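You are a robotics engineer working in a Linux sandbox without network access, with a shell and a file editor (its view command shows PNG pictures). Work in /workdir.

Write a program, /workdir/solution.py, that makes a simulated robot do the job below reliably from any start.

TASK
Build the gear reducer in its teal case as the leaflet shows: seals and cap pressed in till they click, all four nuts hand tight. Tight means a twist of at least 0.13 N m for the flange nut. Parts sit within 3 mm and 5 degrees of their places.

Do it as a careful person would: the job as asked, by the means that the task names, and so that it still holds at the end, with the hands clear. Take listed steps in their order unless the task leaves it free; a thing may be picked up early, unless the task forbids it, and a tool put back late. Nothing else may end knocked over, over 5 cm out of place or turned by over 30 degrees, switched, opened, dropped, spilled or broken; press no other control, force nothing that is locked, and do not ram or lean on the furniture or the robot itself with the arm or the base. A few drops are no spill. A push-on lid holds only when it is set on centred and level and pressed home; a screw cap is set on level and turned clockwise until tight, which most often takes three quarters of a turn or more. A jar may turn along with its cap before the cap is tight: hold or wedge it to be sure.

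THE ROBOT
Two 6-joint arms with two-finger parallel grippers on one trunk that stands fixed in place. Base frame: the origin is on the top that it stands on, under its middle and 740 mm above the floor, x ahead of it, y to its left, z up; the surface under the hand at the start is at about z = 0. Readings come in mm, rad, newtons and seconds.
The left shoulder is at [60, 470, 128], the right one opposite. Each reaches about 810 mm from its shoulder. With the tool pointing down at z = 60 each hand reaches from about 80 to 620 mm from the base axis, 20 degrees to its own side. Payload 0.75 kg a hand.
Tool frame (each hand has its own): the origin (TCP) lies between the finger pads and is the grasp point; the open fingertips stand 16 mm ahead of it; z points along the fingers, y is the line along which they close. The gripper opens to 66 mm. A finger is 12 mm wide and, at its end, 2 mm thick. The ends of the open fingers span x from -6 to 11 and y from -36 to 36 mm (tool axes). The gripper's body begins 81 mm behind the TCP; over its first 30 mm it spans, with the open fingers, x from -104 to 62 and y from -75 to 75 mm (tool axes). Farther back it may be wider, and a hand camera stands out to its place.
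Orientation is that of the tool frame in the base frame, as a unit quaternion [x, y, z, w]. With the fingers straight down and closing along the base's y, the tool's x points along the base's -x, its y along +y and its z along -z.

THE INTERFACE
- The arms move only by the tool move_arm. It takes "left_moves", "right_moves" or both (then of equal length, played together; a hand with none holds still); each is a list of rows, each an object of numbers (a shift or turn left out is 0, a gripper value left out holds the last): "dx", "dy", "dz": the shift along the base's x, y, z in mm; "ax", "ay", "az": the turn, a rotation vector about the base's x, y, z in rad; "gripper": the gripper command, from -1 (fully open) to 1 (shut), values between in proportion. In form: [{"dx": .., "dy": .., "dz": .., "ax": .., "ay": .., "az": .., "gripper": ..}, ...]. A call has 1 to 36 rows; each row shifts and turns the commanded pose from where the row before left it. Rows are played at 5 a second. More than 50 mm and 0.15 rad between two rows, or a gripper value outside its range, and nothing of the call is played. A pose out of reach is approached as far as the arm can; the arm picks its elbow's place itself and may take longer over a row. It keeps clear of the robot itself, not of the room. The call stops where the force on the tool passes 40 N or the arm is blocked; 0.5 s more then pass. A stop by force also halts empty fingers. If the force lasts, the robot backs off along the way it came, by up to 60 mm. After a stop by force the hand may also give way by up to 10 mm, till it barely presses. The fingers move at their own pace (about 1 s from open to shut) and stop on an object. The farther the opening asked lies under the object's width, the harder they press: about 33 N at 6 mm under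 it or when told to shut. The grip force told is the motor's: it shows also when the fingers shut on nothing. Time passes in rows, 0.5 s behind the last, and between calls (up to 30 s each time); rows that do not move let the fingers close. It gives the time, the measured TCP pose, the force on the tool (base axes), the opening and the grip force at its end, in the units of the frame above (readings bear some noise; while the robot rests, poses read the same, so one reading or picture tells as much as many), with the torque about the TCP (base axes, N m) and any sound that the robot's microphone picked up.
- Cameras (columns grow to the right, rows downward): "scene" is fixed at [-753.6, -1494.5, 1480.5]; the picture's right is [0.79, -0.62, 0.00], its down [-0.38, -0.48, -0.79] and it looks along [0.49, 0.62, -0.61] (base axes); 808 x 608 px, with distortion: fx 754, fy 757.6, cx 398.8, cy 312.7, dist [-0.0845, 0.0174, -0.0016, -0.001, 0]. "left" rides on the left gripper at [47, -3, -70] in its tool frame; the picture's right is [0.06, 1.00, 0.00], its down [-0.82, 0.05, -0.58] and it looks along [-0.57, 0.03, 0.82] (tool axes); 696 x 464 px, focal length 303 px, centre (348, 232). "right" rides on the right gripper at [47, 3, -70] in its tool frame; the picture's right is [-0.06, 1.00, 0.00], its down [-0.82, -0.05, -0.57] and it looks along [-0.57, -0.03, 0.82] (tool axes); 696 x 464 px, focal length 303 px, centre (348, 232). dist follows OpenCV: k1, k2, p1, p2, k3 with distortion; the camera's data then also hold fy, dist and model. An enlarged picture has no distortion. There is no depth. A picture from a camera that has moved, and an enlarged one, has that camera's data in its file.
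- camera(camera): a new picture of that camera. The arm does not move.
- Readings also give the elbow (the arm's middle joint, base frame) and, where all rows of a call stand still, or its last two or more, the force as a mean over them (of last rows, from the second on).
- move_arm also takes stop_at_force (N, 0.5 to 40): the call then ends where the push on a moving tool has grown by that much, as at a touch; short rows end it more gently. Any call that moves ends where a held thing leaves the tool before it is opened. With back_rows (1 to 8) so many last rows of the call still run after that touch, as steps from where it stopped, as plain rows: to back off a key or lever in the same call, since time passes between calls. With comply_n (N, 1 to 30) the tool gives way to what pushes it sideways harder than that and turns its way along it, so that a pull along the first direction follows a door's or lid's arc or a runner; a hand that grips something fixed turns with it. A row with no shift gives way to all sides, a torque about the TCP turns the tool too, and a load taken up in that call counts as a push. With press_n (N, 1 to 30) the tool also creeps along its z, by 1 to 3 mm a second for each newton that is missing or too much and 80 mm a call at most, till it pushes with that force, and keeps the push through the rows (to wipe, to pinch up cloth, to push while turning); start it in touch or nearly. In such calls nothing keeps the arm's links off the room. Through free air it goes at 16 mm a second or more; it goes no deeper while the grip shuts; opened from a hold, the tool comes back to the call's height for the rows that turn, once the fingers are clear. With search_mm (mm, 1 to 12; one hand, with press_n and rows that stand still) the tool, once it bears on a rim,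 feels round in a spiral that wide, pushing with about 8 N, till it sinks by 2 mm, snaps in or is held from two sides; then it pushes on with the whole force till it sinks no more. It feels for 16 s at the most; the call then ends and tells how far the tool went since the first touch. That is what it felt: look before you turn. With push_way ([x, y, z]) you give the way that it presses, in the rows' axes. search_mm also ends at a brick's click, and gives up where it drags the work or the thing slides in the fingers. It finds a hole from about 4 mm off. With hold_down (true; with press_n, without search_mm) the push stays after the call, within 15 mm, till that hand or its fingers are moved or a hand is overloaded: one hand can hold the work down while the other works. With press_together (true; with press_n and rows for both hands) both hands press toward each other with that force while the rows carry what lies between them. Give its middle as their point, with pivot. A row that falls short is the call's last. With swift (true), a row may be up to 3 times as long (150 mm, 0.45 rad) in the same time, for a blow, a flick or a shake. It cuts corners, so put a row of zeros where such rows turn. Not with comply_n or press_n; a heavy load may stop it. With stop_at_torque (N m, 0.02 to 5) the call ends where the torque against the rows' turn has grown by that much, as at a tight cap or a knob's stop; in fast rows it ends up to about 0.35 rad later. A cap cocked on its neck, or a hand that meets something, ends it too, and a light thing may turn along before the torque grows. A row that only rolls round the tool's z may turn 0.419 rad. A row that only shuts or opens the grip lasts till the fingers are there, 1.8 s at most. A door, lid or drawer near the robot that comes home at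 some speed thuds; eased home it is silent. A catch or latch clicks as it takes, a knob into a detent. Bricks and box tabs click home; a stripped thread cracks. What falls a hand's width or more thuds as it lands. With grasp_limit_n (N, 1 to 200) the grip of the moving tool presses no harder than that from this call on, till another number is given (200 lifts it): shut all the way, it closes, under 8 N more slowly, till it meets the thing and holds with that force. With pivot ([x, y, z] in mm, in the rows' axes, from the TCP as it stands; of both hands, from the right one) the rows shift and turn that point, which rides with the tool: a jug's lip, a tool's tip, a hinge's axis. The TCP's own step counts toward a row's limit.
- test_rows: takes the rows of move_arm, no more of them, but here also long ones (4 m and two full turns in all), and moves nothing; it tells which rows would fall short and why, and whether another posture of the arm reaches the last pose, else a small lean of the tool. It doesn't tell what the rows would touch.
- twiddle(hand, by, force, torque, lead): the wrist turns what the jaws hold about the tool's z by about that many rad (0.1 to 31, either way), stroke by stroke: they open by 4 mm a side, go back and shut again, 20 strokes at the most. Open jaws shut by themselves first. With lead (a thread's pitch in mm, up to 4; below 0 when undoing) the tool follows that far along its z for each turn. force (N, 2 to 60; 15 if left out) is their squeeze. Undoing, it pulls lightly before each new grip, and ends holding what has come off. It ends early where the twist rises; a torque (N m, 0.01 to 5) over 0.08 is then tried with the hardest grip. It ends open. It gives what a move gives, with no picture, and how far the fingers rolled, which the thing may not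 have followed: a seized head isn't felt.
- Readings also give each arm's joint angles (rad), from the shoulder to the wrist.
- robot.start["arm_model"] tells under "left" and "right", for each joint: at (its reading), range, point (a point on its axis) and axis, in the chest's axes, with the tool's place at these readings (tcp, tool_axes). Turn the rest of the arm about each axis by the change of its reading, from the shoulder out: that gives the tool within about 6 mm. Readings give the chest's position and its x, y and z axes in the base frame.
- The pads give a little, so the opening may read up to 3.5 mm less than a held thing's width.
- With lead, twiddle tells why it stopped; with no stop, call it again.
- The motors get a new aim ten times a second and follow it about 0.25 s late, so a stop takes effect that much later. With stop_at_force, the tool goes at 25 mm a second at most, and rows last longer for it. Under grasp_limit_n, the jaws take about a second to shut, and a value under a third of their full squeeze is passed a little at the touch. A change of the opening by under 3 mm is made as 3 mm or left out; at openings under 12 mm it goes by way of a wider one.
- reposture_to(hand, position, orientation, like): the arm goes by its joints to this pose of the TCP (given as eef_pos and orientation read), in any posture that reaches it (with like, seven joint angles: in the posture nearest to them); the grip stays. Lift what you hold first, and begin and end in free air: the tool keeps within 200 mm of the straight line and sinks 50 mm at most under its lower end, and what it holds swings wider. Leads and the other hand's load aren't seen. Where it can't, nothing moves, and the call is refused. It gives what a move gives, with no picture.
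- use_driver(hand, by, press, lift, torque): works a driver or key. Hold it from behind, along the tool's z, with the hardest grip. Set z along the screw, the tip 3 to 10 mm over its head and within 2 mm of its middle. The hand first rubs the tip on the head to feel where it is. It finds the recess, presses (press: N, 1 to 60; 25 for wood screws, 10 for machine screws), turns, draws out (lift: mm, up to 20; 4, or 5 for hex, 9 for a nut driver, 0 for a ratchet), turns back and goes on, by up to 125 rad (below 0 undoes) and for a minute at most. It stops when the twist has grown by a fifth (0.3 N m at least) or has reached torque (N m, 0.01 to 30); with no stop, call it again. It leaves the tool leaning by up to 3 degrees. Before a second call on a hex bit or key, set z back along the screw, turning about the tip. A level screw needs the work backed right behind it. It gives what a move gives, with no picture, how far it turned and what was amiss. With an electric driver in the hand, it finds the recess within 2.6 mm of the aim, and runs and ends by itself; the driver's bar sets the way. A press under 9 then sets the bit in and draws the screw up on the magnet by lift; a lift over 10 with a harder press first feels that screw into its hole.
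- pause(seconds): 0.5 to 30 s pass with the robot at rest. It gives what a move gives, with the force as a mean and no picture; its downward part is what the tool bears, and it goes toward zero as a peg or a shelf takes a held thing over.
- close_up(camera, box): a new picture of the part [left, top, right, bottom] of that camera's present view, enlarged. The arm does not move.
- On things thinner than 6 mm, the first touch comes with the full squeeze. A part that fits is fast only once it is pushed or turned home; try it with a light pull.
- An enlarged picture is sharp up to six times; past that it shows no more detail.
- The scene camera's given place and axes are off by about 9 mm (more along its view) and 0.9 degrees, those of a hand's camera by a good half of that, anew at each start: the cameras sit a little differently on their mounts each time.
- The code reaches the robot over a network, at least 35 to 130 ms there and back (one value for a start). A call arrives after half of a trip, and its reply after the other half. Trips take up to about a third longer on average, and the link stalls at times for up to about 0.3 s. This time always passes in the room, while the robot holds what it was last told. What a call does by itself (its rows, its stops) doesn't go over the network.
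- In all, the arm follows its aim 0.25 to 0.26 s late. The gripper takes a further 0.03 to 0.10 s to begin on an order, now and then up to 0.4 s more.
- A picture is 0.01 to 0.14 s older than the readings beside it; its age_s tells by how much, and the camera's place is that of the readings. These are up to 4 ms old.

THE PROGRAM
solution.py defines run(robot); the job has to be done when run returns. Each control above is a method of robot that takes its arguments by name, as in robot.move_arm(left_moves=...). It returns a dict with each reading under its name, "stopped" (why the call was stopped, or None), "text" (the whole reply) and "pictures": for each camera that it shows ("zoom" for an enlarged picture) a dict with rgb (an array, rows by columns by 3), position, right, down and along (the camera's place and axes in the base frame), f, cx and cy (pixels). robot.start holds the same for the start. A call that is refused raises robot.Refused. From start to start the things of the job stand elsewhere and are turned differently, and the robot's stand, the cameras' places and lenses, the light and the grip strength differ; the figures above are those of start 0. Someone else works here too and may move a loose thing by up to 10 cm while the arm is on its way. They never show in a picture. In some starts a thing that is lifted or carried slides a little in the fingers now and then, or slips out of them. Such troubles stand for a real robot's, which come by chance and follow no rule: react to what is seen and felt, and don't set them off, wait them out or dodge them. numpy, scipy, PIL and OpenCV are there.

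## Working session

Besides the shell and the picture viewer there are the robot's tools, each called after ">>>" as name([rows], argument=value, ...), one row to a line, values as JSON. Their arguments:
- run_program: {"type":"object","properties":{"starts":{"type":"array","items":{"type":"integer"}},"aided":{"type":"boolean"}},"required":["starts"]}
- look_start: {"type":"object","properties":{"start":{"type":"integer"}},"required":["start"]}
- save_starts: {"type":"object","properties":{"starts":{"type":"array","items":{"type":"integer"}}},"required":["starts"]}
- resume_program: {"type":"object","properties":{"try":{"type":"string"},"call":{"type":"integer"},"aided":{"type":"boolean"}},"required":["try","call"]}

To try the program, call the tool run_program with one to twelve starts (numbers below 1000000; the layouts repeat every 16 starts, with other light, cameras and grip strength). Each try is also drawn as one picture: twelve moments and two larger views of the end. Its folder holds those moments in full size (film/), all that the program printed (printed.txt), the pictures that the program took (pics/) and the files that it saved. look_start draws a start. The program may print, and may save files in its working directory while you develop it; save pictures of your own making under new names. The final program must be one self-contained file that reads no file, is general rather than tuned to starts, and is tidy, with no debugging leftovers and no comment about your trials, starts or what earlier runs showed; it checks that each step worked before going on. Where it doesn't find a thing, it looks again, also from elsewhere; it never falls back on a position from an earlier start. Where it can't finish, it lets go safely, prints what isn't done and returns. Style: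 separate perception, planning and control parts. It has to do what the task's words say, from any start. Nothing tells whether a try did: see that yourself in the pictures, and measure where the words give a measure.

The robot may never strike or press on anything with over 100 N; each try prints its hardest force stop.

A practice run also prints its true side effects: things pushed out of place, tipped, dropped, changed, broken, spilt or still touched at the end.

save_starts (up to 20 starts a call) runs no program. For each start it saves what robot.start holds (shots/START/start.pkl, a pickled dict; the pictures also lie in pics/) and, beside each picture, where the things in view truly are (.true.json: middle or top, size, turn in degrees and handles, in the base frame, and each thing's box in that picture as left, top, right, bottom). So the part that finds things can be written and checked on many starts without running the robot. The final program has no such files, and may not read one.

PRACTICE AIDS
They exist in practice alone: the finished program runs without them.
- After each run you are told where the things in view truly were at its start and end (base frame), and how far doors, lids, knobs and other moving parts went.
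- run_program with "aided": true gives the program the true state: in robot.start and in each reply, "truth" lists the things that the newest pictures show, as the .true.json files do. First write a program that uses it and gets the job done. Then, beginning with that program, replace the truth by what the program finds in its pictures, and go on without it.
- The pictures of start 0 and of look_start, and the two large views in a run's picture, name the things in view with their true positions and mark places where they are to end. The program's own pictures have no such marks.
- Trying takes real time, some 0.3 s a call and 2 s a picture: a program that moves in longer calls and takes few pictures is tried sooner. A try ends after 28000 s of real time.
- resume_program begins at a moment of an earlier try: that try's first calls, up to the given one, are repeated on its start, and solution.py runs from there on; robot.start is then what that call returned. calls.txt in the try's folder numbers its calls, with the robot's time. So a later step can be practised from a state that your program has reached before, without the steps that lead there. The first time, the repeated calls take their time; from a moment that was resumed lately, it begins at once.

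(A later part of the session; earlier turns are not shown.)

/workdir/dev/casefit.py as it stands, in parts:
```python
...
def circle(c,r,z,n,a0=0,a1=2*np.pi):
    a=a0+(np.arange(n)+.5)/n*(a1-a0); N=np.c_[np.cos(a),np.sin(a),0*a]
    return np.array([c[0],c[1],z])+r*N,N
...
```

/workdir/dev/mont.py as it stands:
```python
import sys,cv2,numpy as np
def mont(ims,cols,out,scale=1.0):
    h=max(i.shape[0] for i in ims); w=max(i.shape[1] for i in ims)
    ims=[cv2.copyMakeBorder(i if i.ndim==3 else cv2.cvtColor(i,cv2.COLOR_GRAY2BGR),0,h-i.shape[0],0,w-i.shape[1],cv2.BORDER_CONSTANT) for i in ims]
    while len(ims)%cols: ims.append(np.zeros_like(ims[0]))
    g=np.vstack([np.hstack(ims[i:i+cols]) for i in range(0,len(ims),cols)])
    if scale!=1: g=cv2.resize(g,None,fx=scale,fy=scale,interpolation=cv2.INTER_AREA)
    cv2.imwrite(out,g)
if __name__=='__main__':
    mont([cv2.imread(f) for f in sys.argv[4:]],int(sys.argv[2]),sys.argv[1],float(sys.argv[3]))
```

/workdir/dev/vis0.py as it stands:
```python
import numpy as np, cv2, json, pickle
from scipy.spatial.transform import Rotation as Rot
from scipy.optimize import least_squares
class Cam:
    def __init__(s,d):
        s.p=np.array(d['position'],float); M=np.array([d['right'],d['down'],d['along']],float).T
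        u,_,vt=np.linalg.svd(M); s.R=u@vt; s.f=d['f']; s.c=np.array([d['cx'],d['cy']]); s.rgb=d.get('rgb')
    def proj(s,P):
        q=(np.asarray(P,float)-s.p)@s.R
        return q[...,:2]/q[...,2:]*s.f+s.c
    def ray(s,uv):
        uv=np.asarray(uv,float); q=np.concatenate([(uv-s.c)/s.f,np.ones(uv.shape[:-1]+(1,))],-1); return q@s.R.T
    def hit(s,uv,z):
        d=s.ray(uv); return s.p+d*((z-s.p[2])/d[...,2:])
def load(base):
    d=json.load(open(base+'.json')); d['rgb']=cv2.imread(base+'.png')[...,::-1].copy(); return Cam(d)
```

View /workdir/pics/a.png

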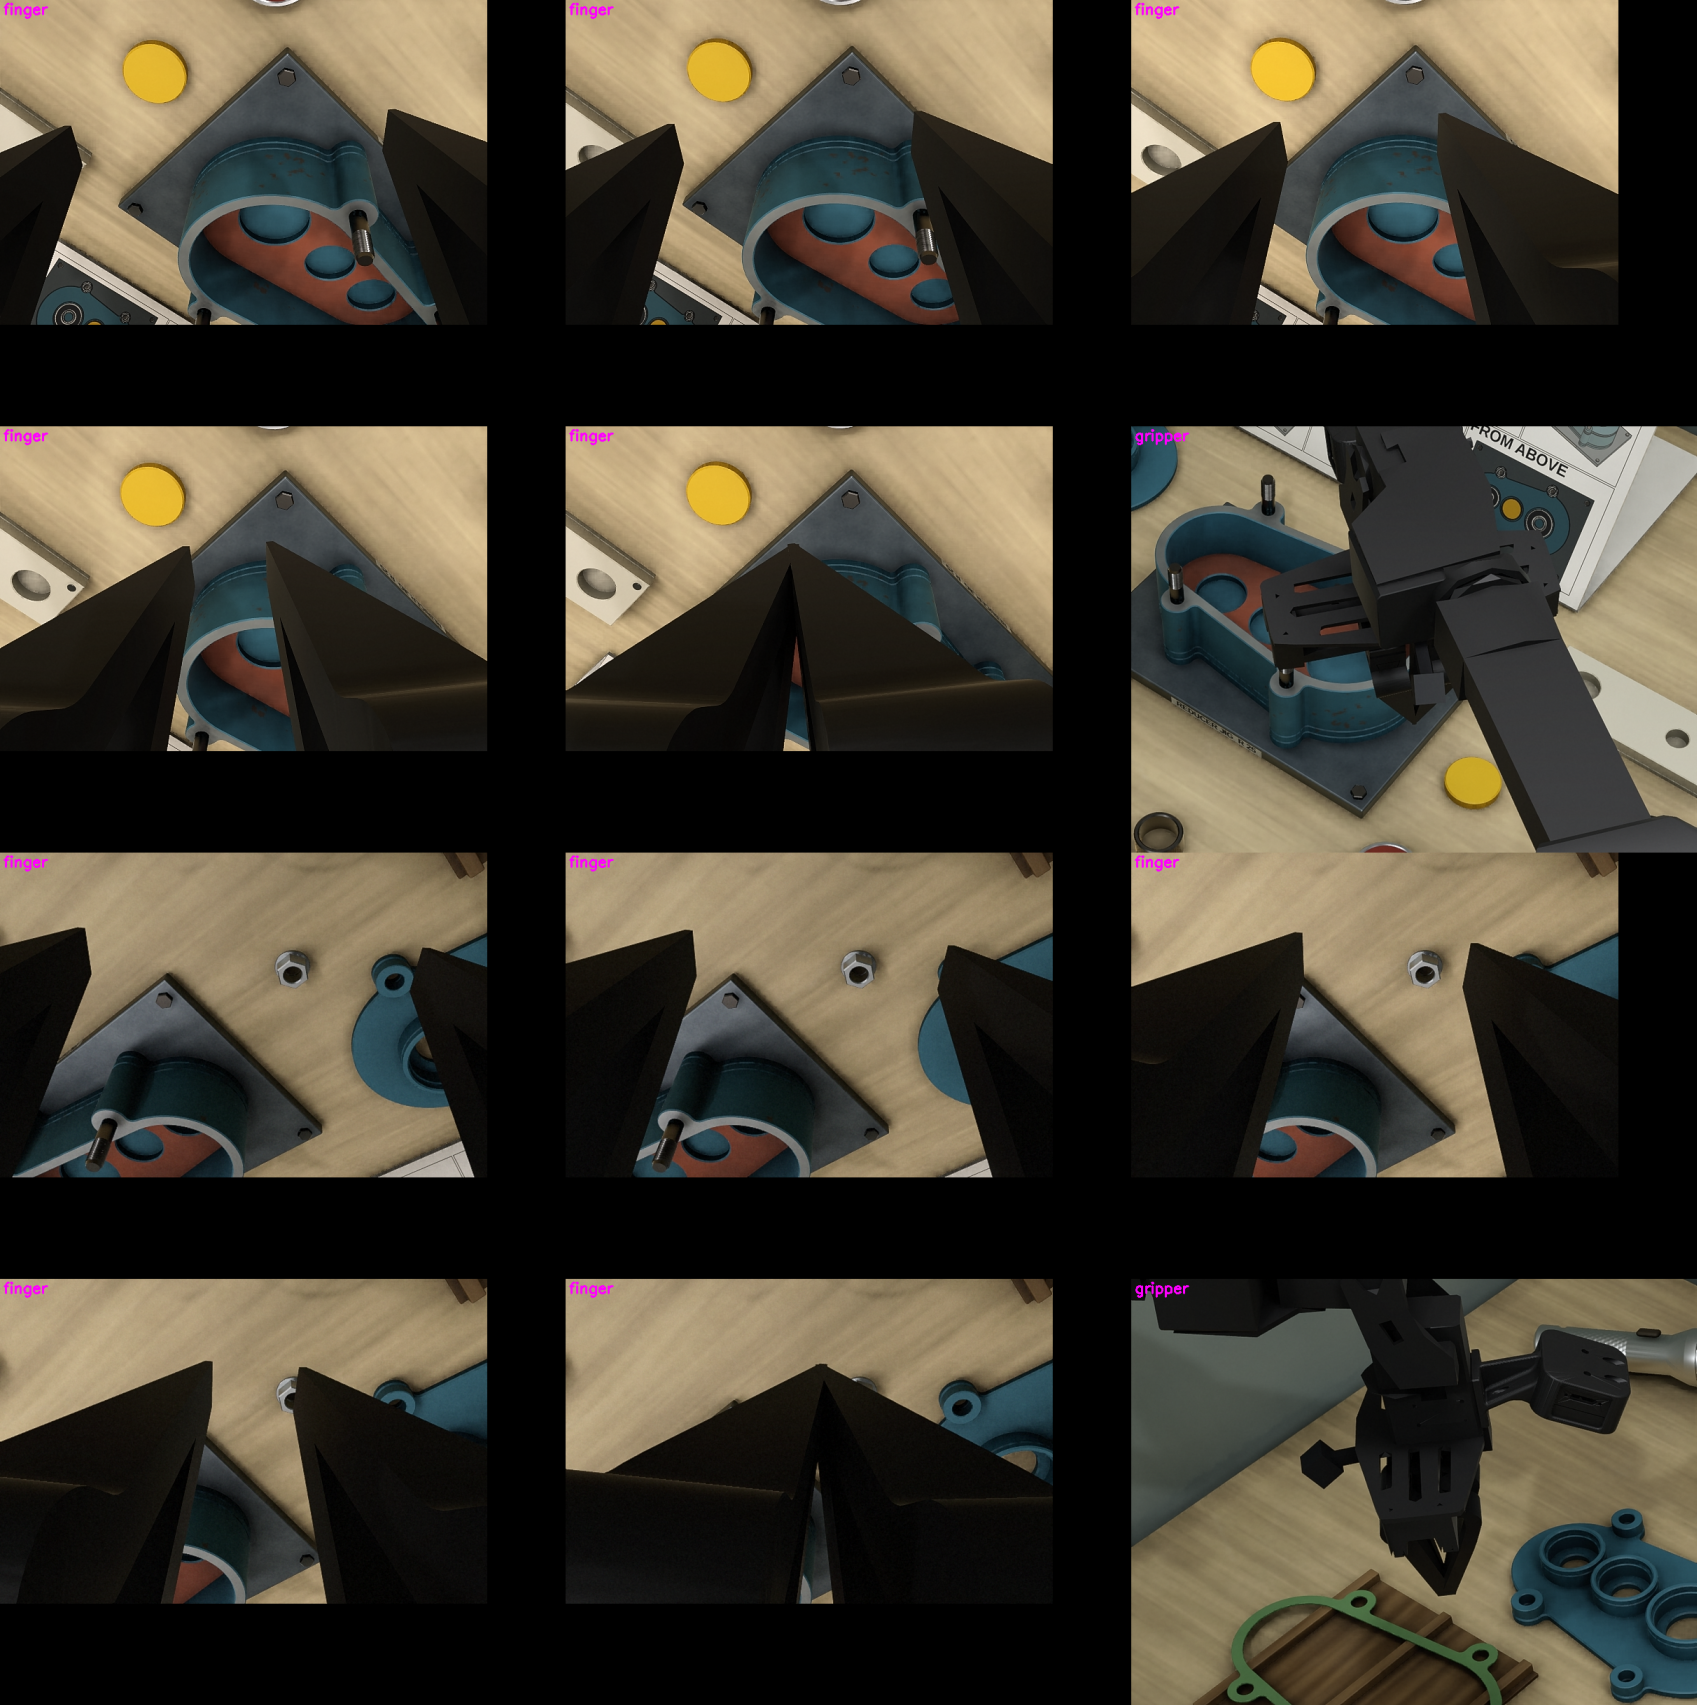

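```bash
cd /workdir; python3 - <<'E'
import pickle,cv2,sys
sys.path.insert(0,'dev')
from mont import mont
def get(st,tag):
    L=pickle.load(open(f'runs/007_start{st}/log.pkl','rb'))['log']
    return [cv2.resize(e['pic']['rgb'][...,::-1],(696,464)) for e in L if e['tag']==tag][0]
mont([get(1,'green gasket_top'),get(1,'gear case cover_top'),get(1,'bronze output wheel_top'),get(3,'hollow output shaft_scene'),get(3,'layshaft gear_scene'),get(6,'input pinion shaft_scene')],2,'pics/b.png')
E
```

```text
(no output)
```

View /workdir/pics/b.png

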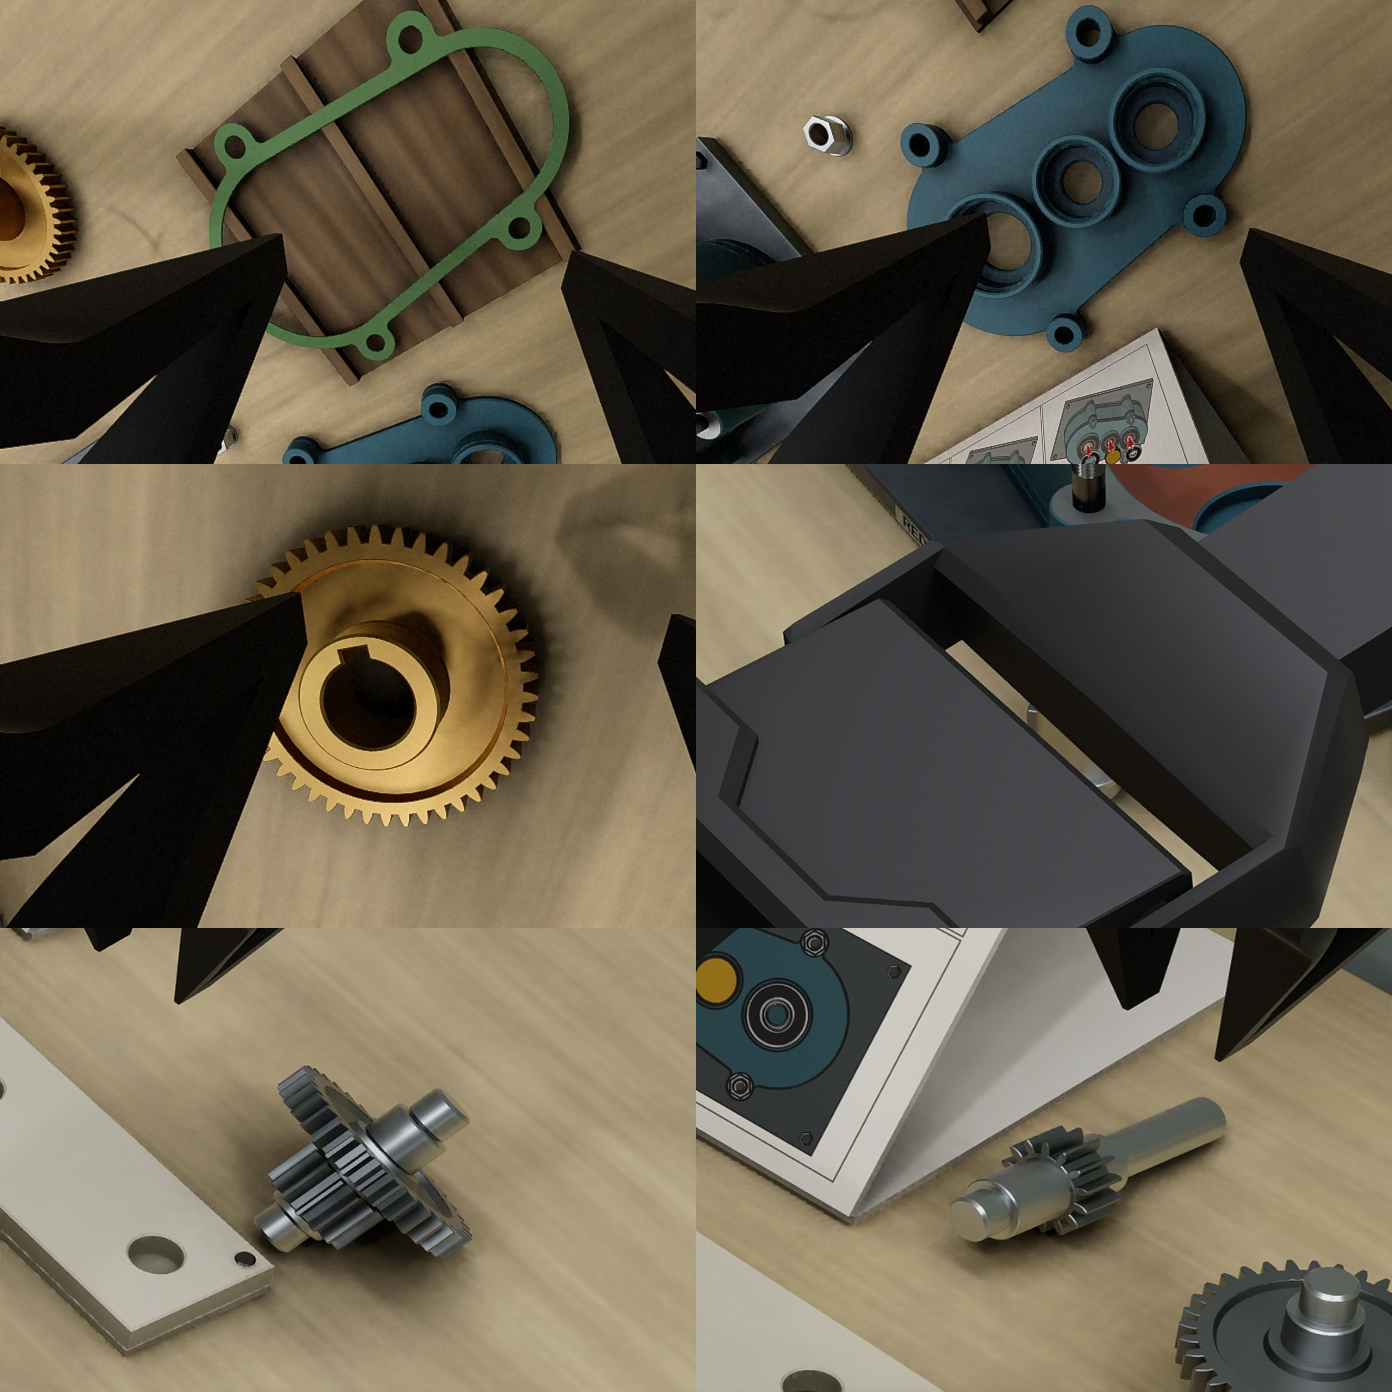

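```bash
mkdir -p /workdir/src; cd /workdir; cat > src/a_geometry.py <<'E'
"""Builds the gear reducer with two soft arms and their hand cameras.

The file has four parts: geometry (frames and the shapes of the parts), perception (pictures to
poses), planning (grasps, reach and routes) and control (motions, skills and the leaflet's steps).
Lengths are in mm and angles in rad. Poses are 4 x 4 matrices.
"""
from dataclasses import dataclass, field

import cv2
import numpy as np
from scipy.spatial.transform import Rotation

# ======================================================================================
# GEOMETRY: frames
# ======================================================================================

X, Y, Z = np.eye(3)
TOOL_DOWN = np.diag([-1.0, 1.0, -1.0])
rad = np.radians


def pose(position=(0, 0, 0), axes=np.eye(3)):
    matrix = np.eye(4)
    matrix[:3, :3], matrix[:3, 3] = axes, position
    return matrix


def turn(vector):
    return cv2.Rodrigues(np.asarray(vector, float))[0]


def turn_vector(axes):
    return Rotation.from_matrix(axes).as_rotvec()


def inverse(frame):
    return pose(-frame[:3, :3].T @ frame[:3, 3], frame[:3, :3].T)


def carry(frame, points):
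    """Points given in a frame, expressed in its parent."""
    return np.asarray(points, float) @ frame[:3, :3].T + frame[:3, 3]


def nudged(frame, step):
    """A frame shifted by step[:3] and turned about its own origin by step[3:] (parent's axes)."""
    return pose(frame[:3, 3] + step[:3], turn(step[3:]) @ frame[:3, :3])


def difference(goal, frame):
    """The step that nudges a frame onto the goal."""
    return np.r_[goal[:3, 3] - frame[:3, 3], turn_vector(goal[:3, :3] @ frame[:3, :3].T)]


def shifted(frame, shift):
    return pose(frame[:3, 3] + shift, frame[:3, :3])


def raised(frame, height):
    return shifted(frame, height * Z)


def spun(frame, angle):
    """A frame turned about its own z."""
    return frame @ pose(axes=turn(angle * Z))


def length(vector):
    return float(np.linalg.norm(vector))


def unit(vectors):
    vectors = np.asarray(vectors, float)
    return vectors / np.maximum(np.linalg.norm(vectors, axis=-1, keepdims=True), 1e-12)


def turn_between(a, b):
    """The shortest turn that takes direction a to direction b."""
    axis = np.cross(unit(a), unit(b))
    return turn(unit(axis) * np.arctan2(length(axis), unit(a) @ unit(b)))


def lean_of(frame):
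    """The angle between a frame's z and the vertical."""
    return float(np.arccos(np.clip(frame[2, 2], -1, 1)))


def heading(vector):
    return float(np.arctan2(vector[1], vector[0]))


def radial(angle):
    angle = np.asarray(angle, float)
    return np.stack([np.cos(angle), np.sin(angle), 0 * angle], -1)


def wrap(angle, period=2 * np.pi):
    return (angle + period / 2) % period - period / 2


def cross_matrix(v):
    return np.array([[0, -v[2], v[1]], [v[2], 0, -v[0]], [-v[1], v[0], 0]])


def spread(shift, tilt, lift=None, spin=None):
    """Covariance of a pose that is known to so many mm and degrees (sideways, upward; tilt, spin)."""
    lift, spin = shift if lift is None else lift, tilt if spin is None else spin
    return np.diag(np.r_[shift, shift, lift, rad([tilt, tilt, spin])] ** 2)


def moved_origin(arm):
    """Maps a step about one point to the same motion about a point that lies 'arm' away."""
    matrix = np.eye(6)
    matrix[:3, 3:] = -cross_matrix(arm)
    return matrix


class Trouble(Exception):
    """A step did not work as it should."""

E
cat > src/b_edges.py <<'E'

# ======================================================================================
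# GEOMETRY: outlines
# ======================================================================================

# How the colour changes when an edge is crossed outward, as weights on log brightness,
# log red/green and log green/blue. ANY stands for a change of any kind.
BRIGHTER, DARKER = (1.0, 0, 0), (-1.0, 0, 0)
REDDER, LESS_RED = (0, 1.0, 0), (0, -1.0, 0)
WARMER, LESS_YELLOW = (0, 0.8, 1.2), (0, 0, -1.0)
LESS_GREEN = (0, 1.2, -0.7)
ANY = (0, 0, 0)


@dataclass
class Outline:
    """Edge points of a shape with the edge's direction, the way across it and the colour change."""
    points: np.ndarray
    along: np.ndarray
    across: np.ndarray
    cue: np.ndarray

    def __getitem__(self, keep):
        return Outline(self.points[keep], self.along[keep], self.across[keep], self.cue[keep])

    def __len__(self):
        return len(self.points)

    def placed(self, frame):
        axes = frame[:3, :3].T
        return Outline(carry(frame, self.points), self.along @ axes, self.across @ axes, self.cue)

    def facing(self, eye, least=0.0):
        """The points whose outward side is turned to the eye."""
        return self[(unit(eye - self.points) * self.across).sum(1) > least]

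    def averted(self, eye, least=0.0):
        return self[(unit(eye - self.points) * self.across).sum(1) < -least]

    @staticmethod
    def join(pieces):
        return Outline(*(np.vstack([getattr(piece, name) for piece in pieces])
                         for name in ("points", "along", "across", "cue")))


def arc(radius, z, cue, count=40, centre=(0, 0), span=(0, 2 * np.pi)):
    outward = radial(span[0] + (np.arange(count) + 0.5) / count * (span[1] - span[0]))
    return Outline(np.r_[centre, z] + radius * outward, np.cross(Z, outward), outward, np.tile(cue, (count, 1)))


def segment(start, end, across, cue, count):
    start, end = np.asarray(start, float), np.asarray(end, float)
    points = start + ((np.arange(count) + 0.5) / count)[:, None] * (end - start)
    return Outline(points, *(np.tile(row, (count, 1)).astype(float) for row in (unit(end - start), across, cue)))


def flanks(radius, low, high, eye, cue, count, centre=(0, 0)):
    """The two lines that bound an upright cylinder as the eye sees it."""
    towards = eye[:2] - centre
    half = np.arccos(min(1.0, radius / length(towards)))
    lines = []
    for outward in radial(heading(towards) + np.array([half, -half])):
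        foot = np.r_[centre, 0] + radius * outward
        lines.append(segment(foot + low * Z, foot + high * Z, outward, cue, count))
    return Outline.join(lines)[np.full(2 * count, half > 0.3)]


@dataclass
class Oval:
    """The hull of two circles on the y axis."""
    y_large: float
    r_large: float
    y_small: float
    r_small: float

    @property
    def taper(self):
        return np.arcsin((self.r_large - self.r_small) / (self.y_small - self.y_large))

    def grown(self, by):
        return Oval(self.y_large, self.r_large + by, self.y_small, self.r_small + by)

    def distance(self, points):
        """Signed distance from the oval, seen from above."""
        x, y = abs(points[..., 0]), points[..., 1]
        nearest = np.clip(y - x * np.tan(self.taper), self.y_large, self.y_small)
        return np.hypot(x, y - nearest) - self.r_large + (nearest - self.y_large) * np.sin(self.taper)

    def outline(self, z, cue, count=24):
        taper = self.taper
        pieces = [arc(self.r_large, z, cue, 2 * count, (0, self.y_large), (np.pi - taper, 2 * np.pi + taper)),
                  arc(self.r_small, z, cue, 3 * count // 2, (0, self.y_small), (taper, np.pi - taper))]
        for outward in radial([taper, np.pi - taper]):
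            pieces.append(segment([0, self.y_large, z] + self.r_large * outward,
                                  [0, self.y_small, z] + self.r_small * outward, outward, cue, count))
        return Outline.join(pieces)


def in_sight(points, eye, solid, top):
    """Whether the lines from points to the eye miss a solid (a test on points) that ends at 'top'."""
    ways = unit(eye - points)
    reach = np.clip((top - points[:, 2]) / np.maximum(ways[:, 2], 0.05), 2.0, 150.0)
    steps = 1.5 + np.linspace(0, 1, 28)[None] * reach[:, None]
    return ~solid(points[:, None] + steps[..., None] * ways[:, None]).any(1)

E
cat > src/d_vision.py <<'E'

# ======================================================================================
# PERCEPTION: pictures and edge fitting
# ======================================================================================


class View:
    """A picture with its camera. 'read' is the camera's pose as read, 'pose' the best estimate."""

    def __init__(self, picture):
        self.rgb = picture["rgb"]
        self.f, self.centre = picture["f"], np.array([picture["cx"], picture["cy"]], float)
        axes = np.array([picture["right"], picture["down"], picture["along"]], float).T
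        self.read = pose(picture["position"], Rotation.from_matrix(axes).as_matrix())
        self.pose = self.read
        logs = np.log(cv2.GaussianBlur(self.rgb.astype(np.float32), (0, 0), 0.7) + 12)
        self.cues = logs @ np.float32([[1 / 3, 1, 0], [1 / 3, -1, 1], [1 / 3, 0, -1]])
        self.hidden = np.zeros(self.rgb.shape[:2], np.uint8)

    @property
    def eye(self):
        return self.pose[:3, 3]

    def depth(self, points):
        return (points - self.eye) @ self.pose[:3, 2]

    def project(self, points):
        local = (np.asarray(points, float) - self.eye) @ self.pose[:3, :3]
        return local[..., :2] / np.maximum(local[..., 2:], 1.0) * self.f + self.centre

    def ray(self, pixels):
        flat = (np.asarray(pixels, float) - self.centre) / self.f
        return np.concatenate([flat, np.ones(flat.shape[:-1] + (1,))], -1) @ self.pose[:3, :3].T

    def on_level(self, pixels, z):
        rays = self.ray(pixels)
        return self.eye + rays * (z - self.eye[2]) / np.minimum(rays[..., 2:], -1e-3)

    def sample(self, pixels, image=None):
        pixels = np.asarray(pixels, np.float32)
        flat = pixels.reshape(-1, 2)
        padded = np.pad(flat, ((0, -len(flat) % 1024 + 1024), (0, 0))).reshape(-1, 1024, 2)
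        image = self.cues if image is None else image
        values = cv2.remap(image, padded, None, cv2.INTER_LINEAR, borderMode=cv2.BORDER_REPLICATE)
        return values.reshape((-1,) + image.shape[2:])[:len(flat)].reshape(pixels.shape[:-1] + image.shape[2:])

    def shows(self, pixels, hidden=None):
        height, width = self.hidden.shape
        inside = ((pixels > 3) & (pixels < (width - 4, height - 4))).all(-1)
        return inside & (self.sample(pixels, self.hidden if hidden is None else hidden) == 0)

    def hide(self, points, margin=3):
        """Marks the hull of these points as covered by something near."""
        points = points[self.depth(points) > 5]
        if len(points) > 2:
            hull = cv2.convexHull(np.clip(self.project(points), -20000, 20000).astype(np.int32))
            cv2.fillPoly(self.hidden, [hull], 255)
            cv2.polylines(self.hidden, [hull], True, 255, 2 * margin + 1)

    def normals(self, outline):
        """Pixels of an outline's points and the outward directions across it in the picture."""
        pixels = self.project(outline.points)
        along = unit(self.project(outline.points + 0.1 * outline.along) - pixels)
        normals = along[:, ::-1] * (1, -1)
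        outward = self.project(outline.points + 0.1 * outline.across) - pixels
        return pixels, normals * np.where((outward * normals).sum(1) < 0, -1, 1)[:, None]


def edge_strength(change, cue):
    """How strongly colour changes look like the edges that their cues describe."""
    vague = ~cue.any(-1)
    size = np.sqrt(((change * np.float32([0.7, 1.5, 1.5])) ** 2).sum(-1))
    return np.where(vague, size, (change * cue).sum(-1))


def find_edges(view, outline, reach, faint):
    """Looks across an outline for its edges. Gives pixels, normals, offsets and which were found."""
    pixels, normals = view.normals(outline)
    pitch = max(0.5, reach / 14)
    gap = max(1, int(round(1.0 / pitch)))
    offsets = np.arange(-np.ceil(reach / pitch) - gap, np.ceil(reach / pitch) + gap + 1) * pitch
    across = pixels[:, None] + offsets[None, :, None] * normals[:, None]
    sideways = normals[:, None, ::-1] * (1.2, -1.2)
    strips = sum(view.sample(across + k * sideways) for k in (-1, 0, 1)) / 3
    strength = edge_strength(strips[:, 2 * gap:] - strips[:, :-2 * gap], outline.cue[:, None])
    offsets = offsets[gap:-gap]
    peak = np.zeros(strength.shape, bool)
    peak[:, 1:-1] = (strength[:, 1:-1] >= strength[:, 2:]) & (strength[:, 1:-1] > strength[:, :-2])
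    merit = np.sqrt(np.maximum(strength, 0)) * peak * (1 - 0.4 * (offsets / reach) ** 2)
    rows, best = np.arange(len(outline)), np.clip(merit.argmax(1), 1, len(offsets) - 2)
    before, at, after = (strength[rows, best + k] for k in (-1, 0, 1))
    fine = np.clip(0.5 * (before - after) / np.minimum(before - 2 * at + after, -1e-6), -1, 1)
    found = peak[rows, best] & (at > faint)
    return pixels, normals, offsets[best] + fine * pitch, found


@dataclass
class Fit:
    """A shape's pose in a picture, what the picture tells of it and how well the edges agree."""
    pose: np.ndarray
    information: np.ndarray
    matched: int
    share: float

    def spread(self, prior):
        return np.linalg.inv(self.information + np.linalg.inv(prior))


def seen_outline(view, shape, frame):
    outline = shape(carry(inverse(frame), view.eye)).placed(frame)
    return outline[view.shows(view.project(outline.points)) & (view.depth(outline.points) > 10)]


def fit_shape(views, shape, guess, prior, reaches, start=None, faint=0.06):
    """Fits a shape (its outline as a function of the eye) to pictures. Reaches are in mm."""
    views = views if isinstance(views, list) else [views]
    frame, stiffness = guess if start is None else start, np.linalg.inv(prior)
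    information, matched, total = np.zeros((6, 6)), 0, 0
    for reach in reaches:
        slopes, misses, grains, total = [], [], [], 0
        for view in views:
            outline = seen_outline(view, shape, frame)
            if len(outline) < 4:
                continue
            scale = view.f / np.median(view.depth(outline.points))
            window = max(2.0, reach * scale)
            pixels, normals, offsets, found = find_edges(view, outline, window, faint)
            points, flat = outline.points[found], (pixels[found] - view.centre) / view.f
            gradient = np.c_[normals[found], -(normals[found] * flat).sum(1)] @ view.pose[:3, :3].T
            gradient *= view.f / view.depth(points)[:, None]
            slopes.append(np.c_[gradient, np.cross(points - frame[:3, 3], gradient)])
            misses.append(offsets[found])
            grains.append(np.tile([max(0.6, 0.12 * scale), window], (found.sum(), 1)))
            total += len(outline)
        if not total:
            return Fit(frame, np.zeros((6, 6)), 0, 0.0)
        slopes, misses, (grain, window) = np.vstack(slopes), np.concatenate(misses), np.vstack(grains).T
        pull, step = difference(guess, frame), np.zeros(6)
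        for shrink in (0.7, 0.5, 0.35, 0.25, 0.2, 0.2):
            width = np.maximum(grain, window * shrink)
            weights = 1 / (1 + ((misses - slopes @ step) / width) ** 2) ** 2 / (2.5 * width) ** 2
            information = slopes.T @ (slopes * weights[:, None])
            step = np.linalg.solve(information + stiffness, slopes.T @ (weights * misses) + stiffness @ pull)
        matched = int((abs(misses - slopes @ step) < 1.6 * grain).sum())
        frame = nudged(frame, step)
    return Fit(frame, information, matched, matched / total)


def edge_score(view, outline, pixels, normals, gap):
    """The mean edge strength along outlines drawn at these pixels (any leading axes)."""
    smooth = cv2.GaussianBlur(view.cues, (0, 0), 0.6 * gap)
    change = view.sample(pixels + gap * normals, smooth) - view.sample(pixels - gap * normals, smooth)
    return (np.clip(edge_strength(change, outline.cue), -0.3, 0.3) * view.shows(pixels)).mean(-1)


def best_shifts(view, shape, frame, reach, pitch, count=1):
    """Slides a shape sideways to the line of sight, and gives the poses at which its edges match best."""
    outline = seen_outline(view, shape, frame)
    if len(outline) < 8:
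        return [frame]
    outline = outline[::max(1, len(outline) // 150)]
    depth = np.median(view.depth(outline.points))
    scale = view.f / depth
    pixels, normals = view.normals(outline)
    steps = np.arange(-reach, reach + 0.1, pitch) * scale
    grid = np.stack(np.meshgrid(steps, steps), -1)
    score = edge_score(view, outline, pixels + grid[:, :, None], normals, max(1.0, 0.8 * pitch * scale))
    score = np.where(score >= cv2.dilate(score.astype(np.float32), np.ones((5, 5))) - 1e-6, score, -1)
    order = np.argsort(-score.ravel())[:count]
    return [shifted(frame, view.pose[:3, :2] @ shift / scale) for shift in grid.reshape(-1, 2)[order]]

E
cat > dev/t_case.py <<'E'
import sys,pickle,time; sys.path.insert(0,'/workdir/dev')
for f in('a_geometry','b_edges','d_vision'): exec(open(f'/workdir/src/{f}.py').read())
from mont import mont
np.set_printoptions(precision=2,suppress=True,linewidth=200)
INNER,OUTER=Oval(-57.73,51.36,47.77,37.08),Oval(-57.73,57.72,47.77,44.4)
STUDS=np.array([[-63.65,-57.57],[63.65,-57.57],[-51,44.06],[51,44.06]])
def near_stud(p): return np.linalg.norm(p[...,None,:2]-STUDS,axis=-1).min(-1)
def solid(p):
    s=near_stud(p); return (p[...,2]<66.7)&(((INNER.distance(p)>0)&(OUTER.distance(p)<0))|(s<11))|((s<5)&(p[...,2]<100))
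def case(eye):
    L=[arc(r,23.87,REDDER,36,(0,y)) for y,r in((-58,24.37),(0,18.12),(48,18.12))]+[INNER.outline(67.2,REDDER)]
    o=OUTER.outline(67.2,LESS_RED); L.append(o[near_stud(o.points)>18])
    for s in STUDS:
        a=0 if s[0]>0 else np.pi; L.append(arc(11.12,67.2,LESS_RED,8,s,(a-1.4,a+1.4)))
    C=np.array([[-83.4,-134.3,0],[83.4,-134.3,0],[83.4,108,0],[-83.4,108,0]])
    for a,b in zip(C,np.roll(C,-1,0)):
        n=np.cross(unit(b-a),Z); k=int(length(b-a)/6)
        L+=[segment(a+8.07*Z,b+8.07*Z,n,WARMER,k),segment(a,b,n,BRIGHTER,k//2).facing(eye,.25)]
    o=Outline.join(L); return o[in_sight(o.points,eye,solid,100)]
def draw(v,shape,F,col=(0,255,255)):
    im=v.rgb[...,::-1].copy()
    for u in v.project(seen_outline(v,shape,F).points): cv2.circle(im,tuple((u*16).astype(int)),14,col,-1,cv2.LINE_AA,4)
    return im
if __name__=='__main__':
  out={}
  for st,O in((1,[415,-12,0]),(3,[415,-12,0]),(6,[365,-12,0])):
    D=pickle.load(open(f'runs/007_start{st}/log.pkl','rb')); out[st]=[]; corr={}
    for e in D['log']:
        if e['tag']!='case': continue
        h=e['hand']; v=View(e['pic']); v.hidden[cv2.dilate((v.cues[...,0]<3.4).astype(np.uint8),np.ones((3,3)))>0]=255; F=pose(O); t0=time.time(); tcp=np.array(e['r'][h+'_eef_pos'])
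        fits=[]
        for w in ([corr[h]] if h in corr else [np.zeros(3),[.06,0,0],[-.06,0,0],[0,.06,0],[0,-.06,0]]):
            G=pose(tcp)@pose(axes=turn(w))@pose(-tcp)@F
            for S in best_shifts(v,case,G,20,2,2): fits.append(fit_shape(v,case,S,spread(10,3),[5,4,3,2,1.5,1,1]))
        f=max(fits,key=lambda f:f.matched); corr[h]=turn_vector(f.pose[:3,:3]); cam=F@inverse(f.pose)@v.read
        print(st,h[0],f.matched,round(f.share,2),[x.matched for x in fits],np.degrees(turn_vector(cam[:3,:3]@v.read[:3,:3].T)),round(time.time()-t0,2)) if f.share<.6 or len(fits)>2 else 0
        out[st].append(dict(h=h,r=e['r'],read=v.read,cam=cam,info=f.information,m=f.matched,share=f.share,O=O,model=D['model']))
  pickle.dump(out,open('dev/err3.pkl','wb'))
E
python3 dev/t_case.py
```

```text
1 r 246 0.68 [245, 27, 91, 66, 246, 56, 245, 50, 246, 40] [-0.46 -5.3   1.63] 0.58
1 r 126 0.5 [126, 48] [-1.22 -5.11  1.37] 0.11
1 r 77 0.49 [77, 47] [ 0.46 -5.11  1.47] 0.1
1 r 107 0.53 [107, 40] [ 0.88 -4.75  2.85] 0.11
1 r 185 0.56 [185, 72] [-1.79 -4.83  2.47] 0.1
1 r 149 0.51 [149, 62] [-2.23 -4.44  0.98] 0.11
1 r 218 0.5 [218, 46] [-0.42 -4.65  0.15] 0.11
1 r 214 0.58 [214, 48] [-0.38 -5.11  1.87] 0.11
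1 l 206 0.62 [206, 37, 203, 71, 84, 34, 120, 47, 205, 60] [-1.47  2.68  1.32] 0.53
1 l 100 0.55 [100, 33] [-2.08  2.78  2.2 ] 0.1
1 l 169 0.59 [169, 62] [-2.17  2.6   0.82] 0.11
1 l 173 0.59 [173, 46] [-2.75  2.37  1.24] 0.11
1 l 107 0.59 [107, 40] [-2.9   1.68  1.21] 0.1
1 l 98 0.55 [98, 59] [-1.03  3.2   1.5 ] 0.09
1 l 129 0.57 [129, 76] [-1.11  2.82  2.62] 0.1
1 l 124 0.52 [124, 42] [-2.93  1.45  2.38] 0.1
1 l 131 0.46 [131, 28] [-2.7   0.99  1.87] 0.1
1 l 97 0.41 [97, 37] [-3.32  0.76  1.42] 0.1
1 l 78 0.52 [78, 23] [-1.74  2.48  2.87] 0.1
3 r 199 0.6 [47, 46, 69, 31, 40, 198, 198, 199, 28, 72] [-0.74 -1.03  2.69] 0.53
3 r 204 0.59 [204, 204] [-0.55 -0.71  2.69] 0.11
3 r 72 0.28 [55, 72] [-1.13 -3.29  2.88] 0.11
3 r 74 0.19 [74, 61] [ 2.09 -2.23  2.82] 0.11
3 r 131 0.49 [131, 47] [-0.7  -1.04  2.54] 0.11
3 r 57 0.38 [57, 54] [-0.87 -2.14  1.68] 0.1
3 r 83 0.4 [83, 67] [-0.71 -2.27  1.79] 0.1
3 r 182 0.5 [182, 74] [-1.68 -0.58  2.47] 0.11
3 r 193 0.57 [193, 46] [-1.26 -0.3   2.1 ] 0.11
3 r 161 0.47 [161, 53] [-1.5  -0.65  2.4 ] 0.12
3 r 215 0.57 [215, 57] [-0.74 -0.68  1.9 ] 0.11
3 r 86 0.38 [86, 65] [-0.96 -0.34  2.35] 0.11
3 r 63 0.22 [63, 62] [-2.23 -2.77  0.39] 0.12
3 l 222 0.66 [222, 31, 215, 62, 216, 57, 219, 59, 220, 71] [1.2  0.47 1.21] 0.55
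3 l 149 0.55 [149, 149] [1.07 1.03 1.12] 0.11
3 l 120 0.58 [120, 35] [0.57 1.2  1.1 ] 0.11
3 l 89 0.45 [89, 18] [ 1.32 -0.01  1.3 ] 0.1
3 l 129 0.54 [129, 55] [1.18 0.1  1.02] 0.11
3 l 125 0.48 [125, 30] [0.53 1.31 1.28] 0.1
3 l 135 0.44 [135, 28] [1.05 1.7  1.7 ] 0.1
3 l 106 0.38 [106, 21] [1.1  2.06 1.05] 0.1
3 l 93 0.49 [93, 35] [0.98 0.91 1.14] 0.1
6 r 203 0.6 [203, 25, 202, 41, 203, 29, 202, 26, 201, 27] [ 1.01 -0.73  1.1 ] 0.56
6 r 213 0.59 [213, 40] [ 1.37 -0.57  1.07] 0.11
6 r 181 0.49 [181, 55] [ 1.08 -0.37  1.76] 0.11
6 r 120 0.45 [120, 62] [ 1.6  -1.17  1.01] 0.11
6 r 84 0.53 [84, 24] [ 1.15 -0.24  1.3 ] 0.1
6 r 128 0.55 [128, 27] [ 1.19 -0.1   1.16] 0.11
6 r 165 0.45 [165, 57] [ 0.9  -1.21  0.88] 0.11
6 r 212 0.53 [212, 65] [ 1.87 -1.6   0.44] 0.11
6 r 171 0.47 [171, 51] [ 1.55 -1.34  0.96] 0.11
6 r 220 0.56 [220, 54] [ 1.31 -0.31  1.31] 0.11
6 l 254 0.67 [253, 71, 254, 35, 251, 70, 252, 77, 251, 25] [ 2.08 -2.63  0.01] 0.55
6 l 174 0.56 [174, 35] [ 1.55 -2.2  -0.29] 0.12
6 l 113 0.58 [113, 27] [ 1.29 -2.26 -0.34] 0.1
6 l 185 0.58 [185, 42] [ 1.85 -2.14  0.06] 0.11
6 l 124 0.58 [124, 41] [ 2.2  -2.53  0.19] 0.1
6 l 77 0.42 [77, 43] [ 1.4  -3.03  0.16] 0.1
6 l 118 0.48 [118, 53] [ 0.92 -3.12 -0.87] 0.19
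6 l 143 0.44 [143, 52] [ 1.99 -1.8  -0.23] 0.28
6 l 118 0.37 [118, 41] [ 2.37 -0.72 -0.31] 0.13
6 l 113 0.37 [113, 29] [ 2.1  -0.82  0.24] 0.11
6 l 187 0.52 [187, 32] [ 1.95 -1.96  1.42] 0.11
6 l 98 0.47 [98, 49] [ 1.09 -2.6  -1.03] 0.11
```

```bash
cd /workdir; cat > dev/err4.py <<'E'
import sys; sys.path.insert(0,'/workdir/dev')
from t_case import *
from scipy.optimize import minimize
out=pickle.load(open('dev/err3.pkl','rb')); J=[0,1,3,4,5,6]
def axes(m,q):
    F=pose((0,0,128)); A=[];P=[]
    for j,qq in zip(J,q):
        a=unit(m['axis'][j]); p=np.array(m['point'][j]); A.append(F[:3,:3]@a); P.append(carry(F,p)); R=turn(a*(qq-m['at'][j])); F=F@pose(p-R@p,R)
    return np.array(A),np.array(P)
sets=[]
for st in out:
  for h in('right','left'):
    rows=[]
    for o in out[st]:
        if o['h']!=h or o['share']<.4 : continue
        q=np.array(o['r'][h+'_joint angles'])[J]; A,P=axes(o['model'][h],q); tcp=np.array(o['r'][h+'_eef_pos']); Rt=Rotation.from_quat(o['r'][h+'_orientation']).as_matrix()
        dR=o['cam'][:3,:3]@o['read'][:3,:3].T; y=np.r_[o['cam'][:3,3]+dR@(tcp-o['read'][:3,3])-tcp,turn_vector(dR)]
        M=moved_origin(tcp-o['O']); C=M@np.linalg.inv(o['info']+np.linalg.inv(spread(30,10)))@M.T
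        full=np.c_[np.cross(A,tcp-P),A].T; B={}
        for j in range(6): B[f'J{j}']=full[:,j:j+1]*rad(1)
        for j in range(6): B[f'R{j}']=np.r_[0,0,0,A[j]][:,None]*rad(1)
        B['T']=np.eye(6)[:,:3]; B['W']=np.eye(6)[:,3:]*rad(1); B['cam']=np.r_[dR@Rt,np.zeros((3,3))]; B['camr']=np.r_[np.zeros((3,3)),Rt]*rad(1)
        for j in(1,2):
            lev=np.cross(A[j],(tcp+2*P[4])/3-P[j])[2]/400; B[f'S{j}']=full[:,j:j+1]*lev*rad(1)
        for j in(3,4): B[f'S{j}']=full[:,j:j+1]*np.cross(A[j],tcp-P[j])[2]/200*rad(1)
        for j in range(6): B[f'G{j}']=full[:,j:j+1]*(q[j]-[1,.4,1.2,0,1.5,0][j])*rad(1)
        B['lin']=np.r_[np.kron(np.eye(3),(tcp-[330,0,170])[None]/300),np.zeros((3,9))]
        B['linr']=np.r_[np.zeros((3,9)),np.kron(np.eye(3),(tcp-[330,0,170])[None]/300)]*rad(1)
        rows.append((y,C,B,full))
    sets.append(rows)
keys=list(sets[0][0][2])
from scipy.linalg import block_diag as bd
pre=[]
for rows in sets:
    y=np.concatenate([r[0] for r in rows]); Ks=[]
    for k in keys: b=np.vstack([r[2][k] for r in rows]); Ks.append(b@b.T)
    Ks+=[bd(*[r[1] for r in rows]),bd(*[np.diag([1,1,1,0,0,0.])]*len(rows)),bd(*[np.diag([0,0,0,1,1,1.])*rad(1)**2]*len(rows))]+[bd(*[np.outer(r[3][:,j],r[3][:,j])*rad(1)**2 for r in rows]) for j in range(6)]
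    pre.append((y,np.array(Ks)))
names=keys+['meas','wp','wr']+[f'b{j}' for j in range(6)]
def nll(x):
    t=0;g=0;v=np.exp(2*x)
    for y,Ks in pre:
        K=np.tensordot(v,Ks,1); Ki=np.linalg.inv(K); a=Ki@y; t+=.5*y@a+.5*np.linalg.slogdet(K)[1]; g=g+v*np.einsum('kij,ij->k',Ks,Ki-np.outer(a,a))
    return t,g
r=minimize(nll,np.full(len(names),-.5),jac=True,bounds=[(-5,3)]*len(names)); print(r.fun,{n:round(float(s),2) for n,s in zip(names,np.exp(r.x))})
v=np.exp(2*r.x)
for (y,Ks),rows in zip(pre,sets):
    K=np.tensordot(v,Ks,1); Ki=np.linalg.inv(K); a=Ki@y; loo=np.array([np.linalg.solve(Ki[6*i:6*i+6,6*i:6*i+6],a[6*i:6*i+6]) for i in range(len(y)//6)])
    print(len(loo),np.median(abs(loo),0)*[1,1,1,57,57,57],{k:(v[i]*np.vstack([r[2][k] for r in rows]).T@a).round(1).tolist() for i,k in enumerate(keys) if v[i]>.3 and k[0] in 'JRcST'})
E
python3 dev/err4.py
```

```text
-1255.137853624754 {'J0': 0.76, 'J1': 0.32, 'J2': 0.27, 'J3': 2.46, 'J4': 1.68, 'J5': 0.06, 'R0': 0.01, 'R1': 0.01, 'R2': 0.01, 'R3': 0.01, 'R4': 0.01, 'R5': 1.29, 'T': 3.73, 'W': 0.23, 'cam': 4.68, 'camr': 0.2, 'S1': 0.01, 'S2': 0.01, 'S3': 0.01, 'S4': 0.01, 'G0': 0.01, 'G1': 0.01, 'G2': 0.01, 'G3': 0.01, 'G4': 0.01, 'G5': 0.01, 'lin': 1.17, 'linr': 0.08, 'meas': 0.75, 'wp': 0.01, 'wr': 0.01, 'b0': 0.02, 'b1': 0.01, 'b2': 0.01, 'b3': 0.02, 'b4': 0.02, 'b5': 0.01}
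16 [0.42 0.35 0.53 0.1  0.15 0.05] {'J0': [1.1], 'J3': [-3.6], 'J4': [-3.1], 'R5': [-0.4], 'T': [-4.3, 3.8, -0.4], 'cam': [8.2, 3.9, -6.2]}
16 [0.35 0.51 0.58 0.13 0.07 0.1 ] {'J0': [-1.2], 'J3': [3.7], 'J4': [0.0], 'R5': [0.2], 'T': [5.9, 3.1, -1.0], 'cam': [0.5, -1.6, -3.5]}
10 [0.74 0.41 0.35 0.22 0.22 0.07] {'J0': [0.3], 'J3': [-1.3], 'J4': [-0.3], 'R5': [-2.2], 'T': [3.3, 2.5, 1.3], 'cam': [-4.2, 2.1, 9.9]}
15 [0.16 0.23 0.52 0.12 0.08 0.09] {'J0': [0.0], 'J3': [-0.2], 'J4': [1.9], 'R5': [1.3], 'T': [8.8, 0.3, -2.2], 'cam': [2.9, -1.2, -9.4]}
16 [0.39 0.42 0.3  0.11 0.14 0.08] {'J0': [-0.3], 'J3': [0.7], 'J4': [-1.9], 'R5': [-1.6], 'T': [-0.7, 0.7, 1.8], 'cam': [-2.2, 1.1, -4.8]}
14 [0.15 0.55 0.51 0.1  0.05 0.06] {'J0': [0.7], 'J3': [-2.6], 'J4': [0.2], 'R5': [0.6], 'T': [6.2, -2.6, -0.7], 'cam': [3.2, 0.8, -0.6]}
```

```bash
cd /workdir
cat > dev/t_finger.py <<'E'
import sys; sys.path.insert(0,'/workdir/dev')
from t_case import *
from scipy.optimize import least_squares
g=dict(xa=7.,xb=-5.,xc=-15.,t=2.,xd=18.,td=18.,dy=0.,dyc=0.)
def fingers(g,w):
    L=[]
    for s in(1,-1):
        y=s*(w/2+g['dy']); A=np.array([g['xa'],y,16]);B=np.array([g['xb'],y,16]);C=np.array([g['xc'],y+s*g['dyc'],-20]);A2=A+s*g['t']*Y;D=np.array([g['xd'],y+s*g['td'],-20])
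        L+=[segment(A,B,-s*Y,BRIGHTER,14),segment(B+(C-B)*.05,C,-s*Y,BRIGHTER,20),segment(A2+(D-A2)*.03,A2+(D-A2)*.6,X+Z,BRIGHTER,20),segment(A+s*.5*Y,A+s*1.3*Y,X+Z,BRIGHTER,3)]
    return Outline.join(L)
data=[]
for st in(1,3,6):
    D=pickle.load(open(f'runs/007_start{st}/log.pkl','rb'))
    for h in('right','left'):
        vs=[]
        for e in D['log']:
            if e['tag']=='finger' and e['hand']==h and e['r'][h+'_gripper_width']>30:
                v=View(e['pic']); T=pose(e['r'][h+'_eef_pos'],Rotation.from_quat(e['r'][h+'_orientation']).as_matrix()); v.pose=inverse(T)@v.read; vs.append((v,e['r'][h+'_gripper_width']))
        data.append(vs)
print([w for v,w in data[0]],data[0][0][0].pose,data[1][0][0].pose)
Fs=[]
for vs in data:
    v,w=vs[0]; sh=lambda eye:fingers(g,w)
    fits=[fit_shape(v,sh,S,spread(6,.3),[5,4,3,2,1]) for dz in(-8,0,8) for S in best_shifts(v,sh,pose(v.pose[:3,2]*dz),14,1,1)]
    f=max(fits,key=lambda f:f.matched); Fs.append(f.pose); print(f.matched,f.pose[:3,3])
keys=[k for k in g if k!='xa']
for reach in(10,8,6,4,3,2,2):
    M=[]
    for i,vs in enumerate(data):
        for v,w in vs:
            o=fingers(g,w).placed(Fs[i]); px,n,off,ok=find_edges(v,o,reach,.15); ok&=v.shows(px); M.append((i,v,w,px+off[:,None]*n,n,ok))
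    def fun(x):
        gg=dict(g); gg.update({k:g[k]+x[j] for j,k in enumerate(keys)}); o=len(keys)
        return np.concatenate([((v.project(carry(nudged(Fs[i],x[o+6*i:][:6]),fingers(gg,w).points))-m)*n).sum(1)[ok] for i,v,w,m,n,ok in M]+[x[:o]*.05]+[difference(nudged(Fs[i],x[o+6*i:][:6]),np.eye(4))[3:]/rad(.3) for i in range(6)])
    r=least_squares(fun,np.zeros(len(keys)+36),loss='soft_l1',f_scale=.5,x_scale='jac',max_nfev=10)
    g.update({k:g[k]+r.x[j] for j,k in enumerate(keys)}); Fs=[nudged(F,r.x[len(keys)+6*i:][:6]) for i,F in enumerate(Fs)]
print(np.median(abs(r.fun)),{k:round(float(v),2) for k,v in g.items()})
for F,c in zip(Fs,[[8.2,3.9,-6.2],[.5,-1.6,-3.5],[-4.2,2.1,9.9],[2.9,-1.2,-9.4],[-2.2,1.1,-4.8],[3.2,.8,-.6]]): print(inverse(F)[:3,3],c,np.degrees(turn_vector(F[:3,:3])))
mont([draw(data[i][k][0],lambda e:fingers(g,data[i][k][1]),Fs[i]) for i,k in((0,0),(2,2))],2,'pics/a.png')
E
python3 dev/t_finger.py
```

```text
[66.0, 50.0, 33.0] [[ -0.06  -0.82  -0.57  47.31]
 [  1.    -0.05  -0.04   2.53]
 [ -0.    -0.57   0.82 -70.5 ]
 [  0.     0.     0.     1.  ]] [[  0.06  -0.82  -0.57  47.4 ]
 [  1.     0.05   0.03  -3.24]
 [ -0.    -0.58   0.82 -69.01]
 [  0.     0.     0.     1.  ]]
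34 [-7.83 -3.76  4.72]
30 [1.06 0.29 1.53]
31 [  5.37  -1.93 -10.15]
29 [-3.04  1.58 10.03]
27 [ 0.9  -3.55 10.14]
31 [-2.72 -0.6   0.88]
0.40031710759234884 {'xa': 7.0, 'xb': -2.97, 'xc': -16.99, 't': 1.57, 'xd': 12.33, 'td': 22.32, 'dy': -0.05, 'dyc': 3.94}
[ 7.31  3.81 -4.65] [8.2, 3.9, -6.2] [-0.16  0.52  0.28]
[-1.05 -1.51 -4.06] [0.5, -1.6, -3.5] [ 0.31 -0.4   0.31]
[-5.72  2.37 10.11] [-4.2, 2.1, 9.9] [-1.    0.25 -0.67]
[ 2.   -1.92 -9.93] [2.9, -1.2, -9.4] [ 0.42 -0.29  0.02]
[-3.69  1.3  -4.03] [-2.2, 1.1, -4.8] [-0.36 -0.26 -0.33]
[ 2.    0.64 -0.84] [3.2, 0.8, -0.6] [-0.19  0.45 -0.34]
```

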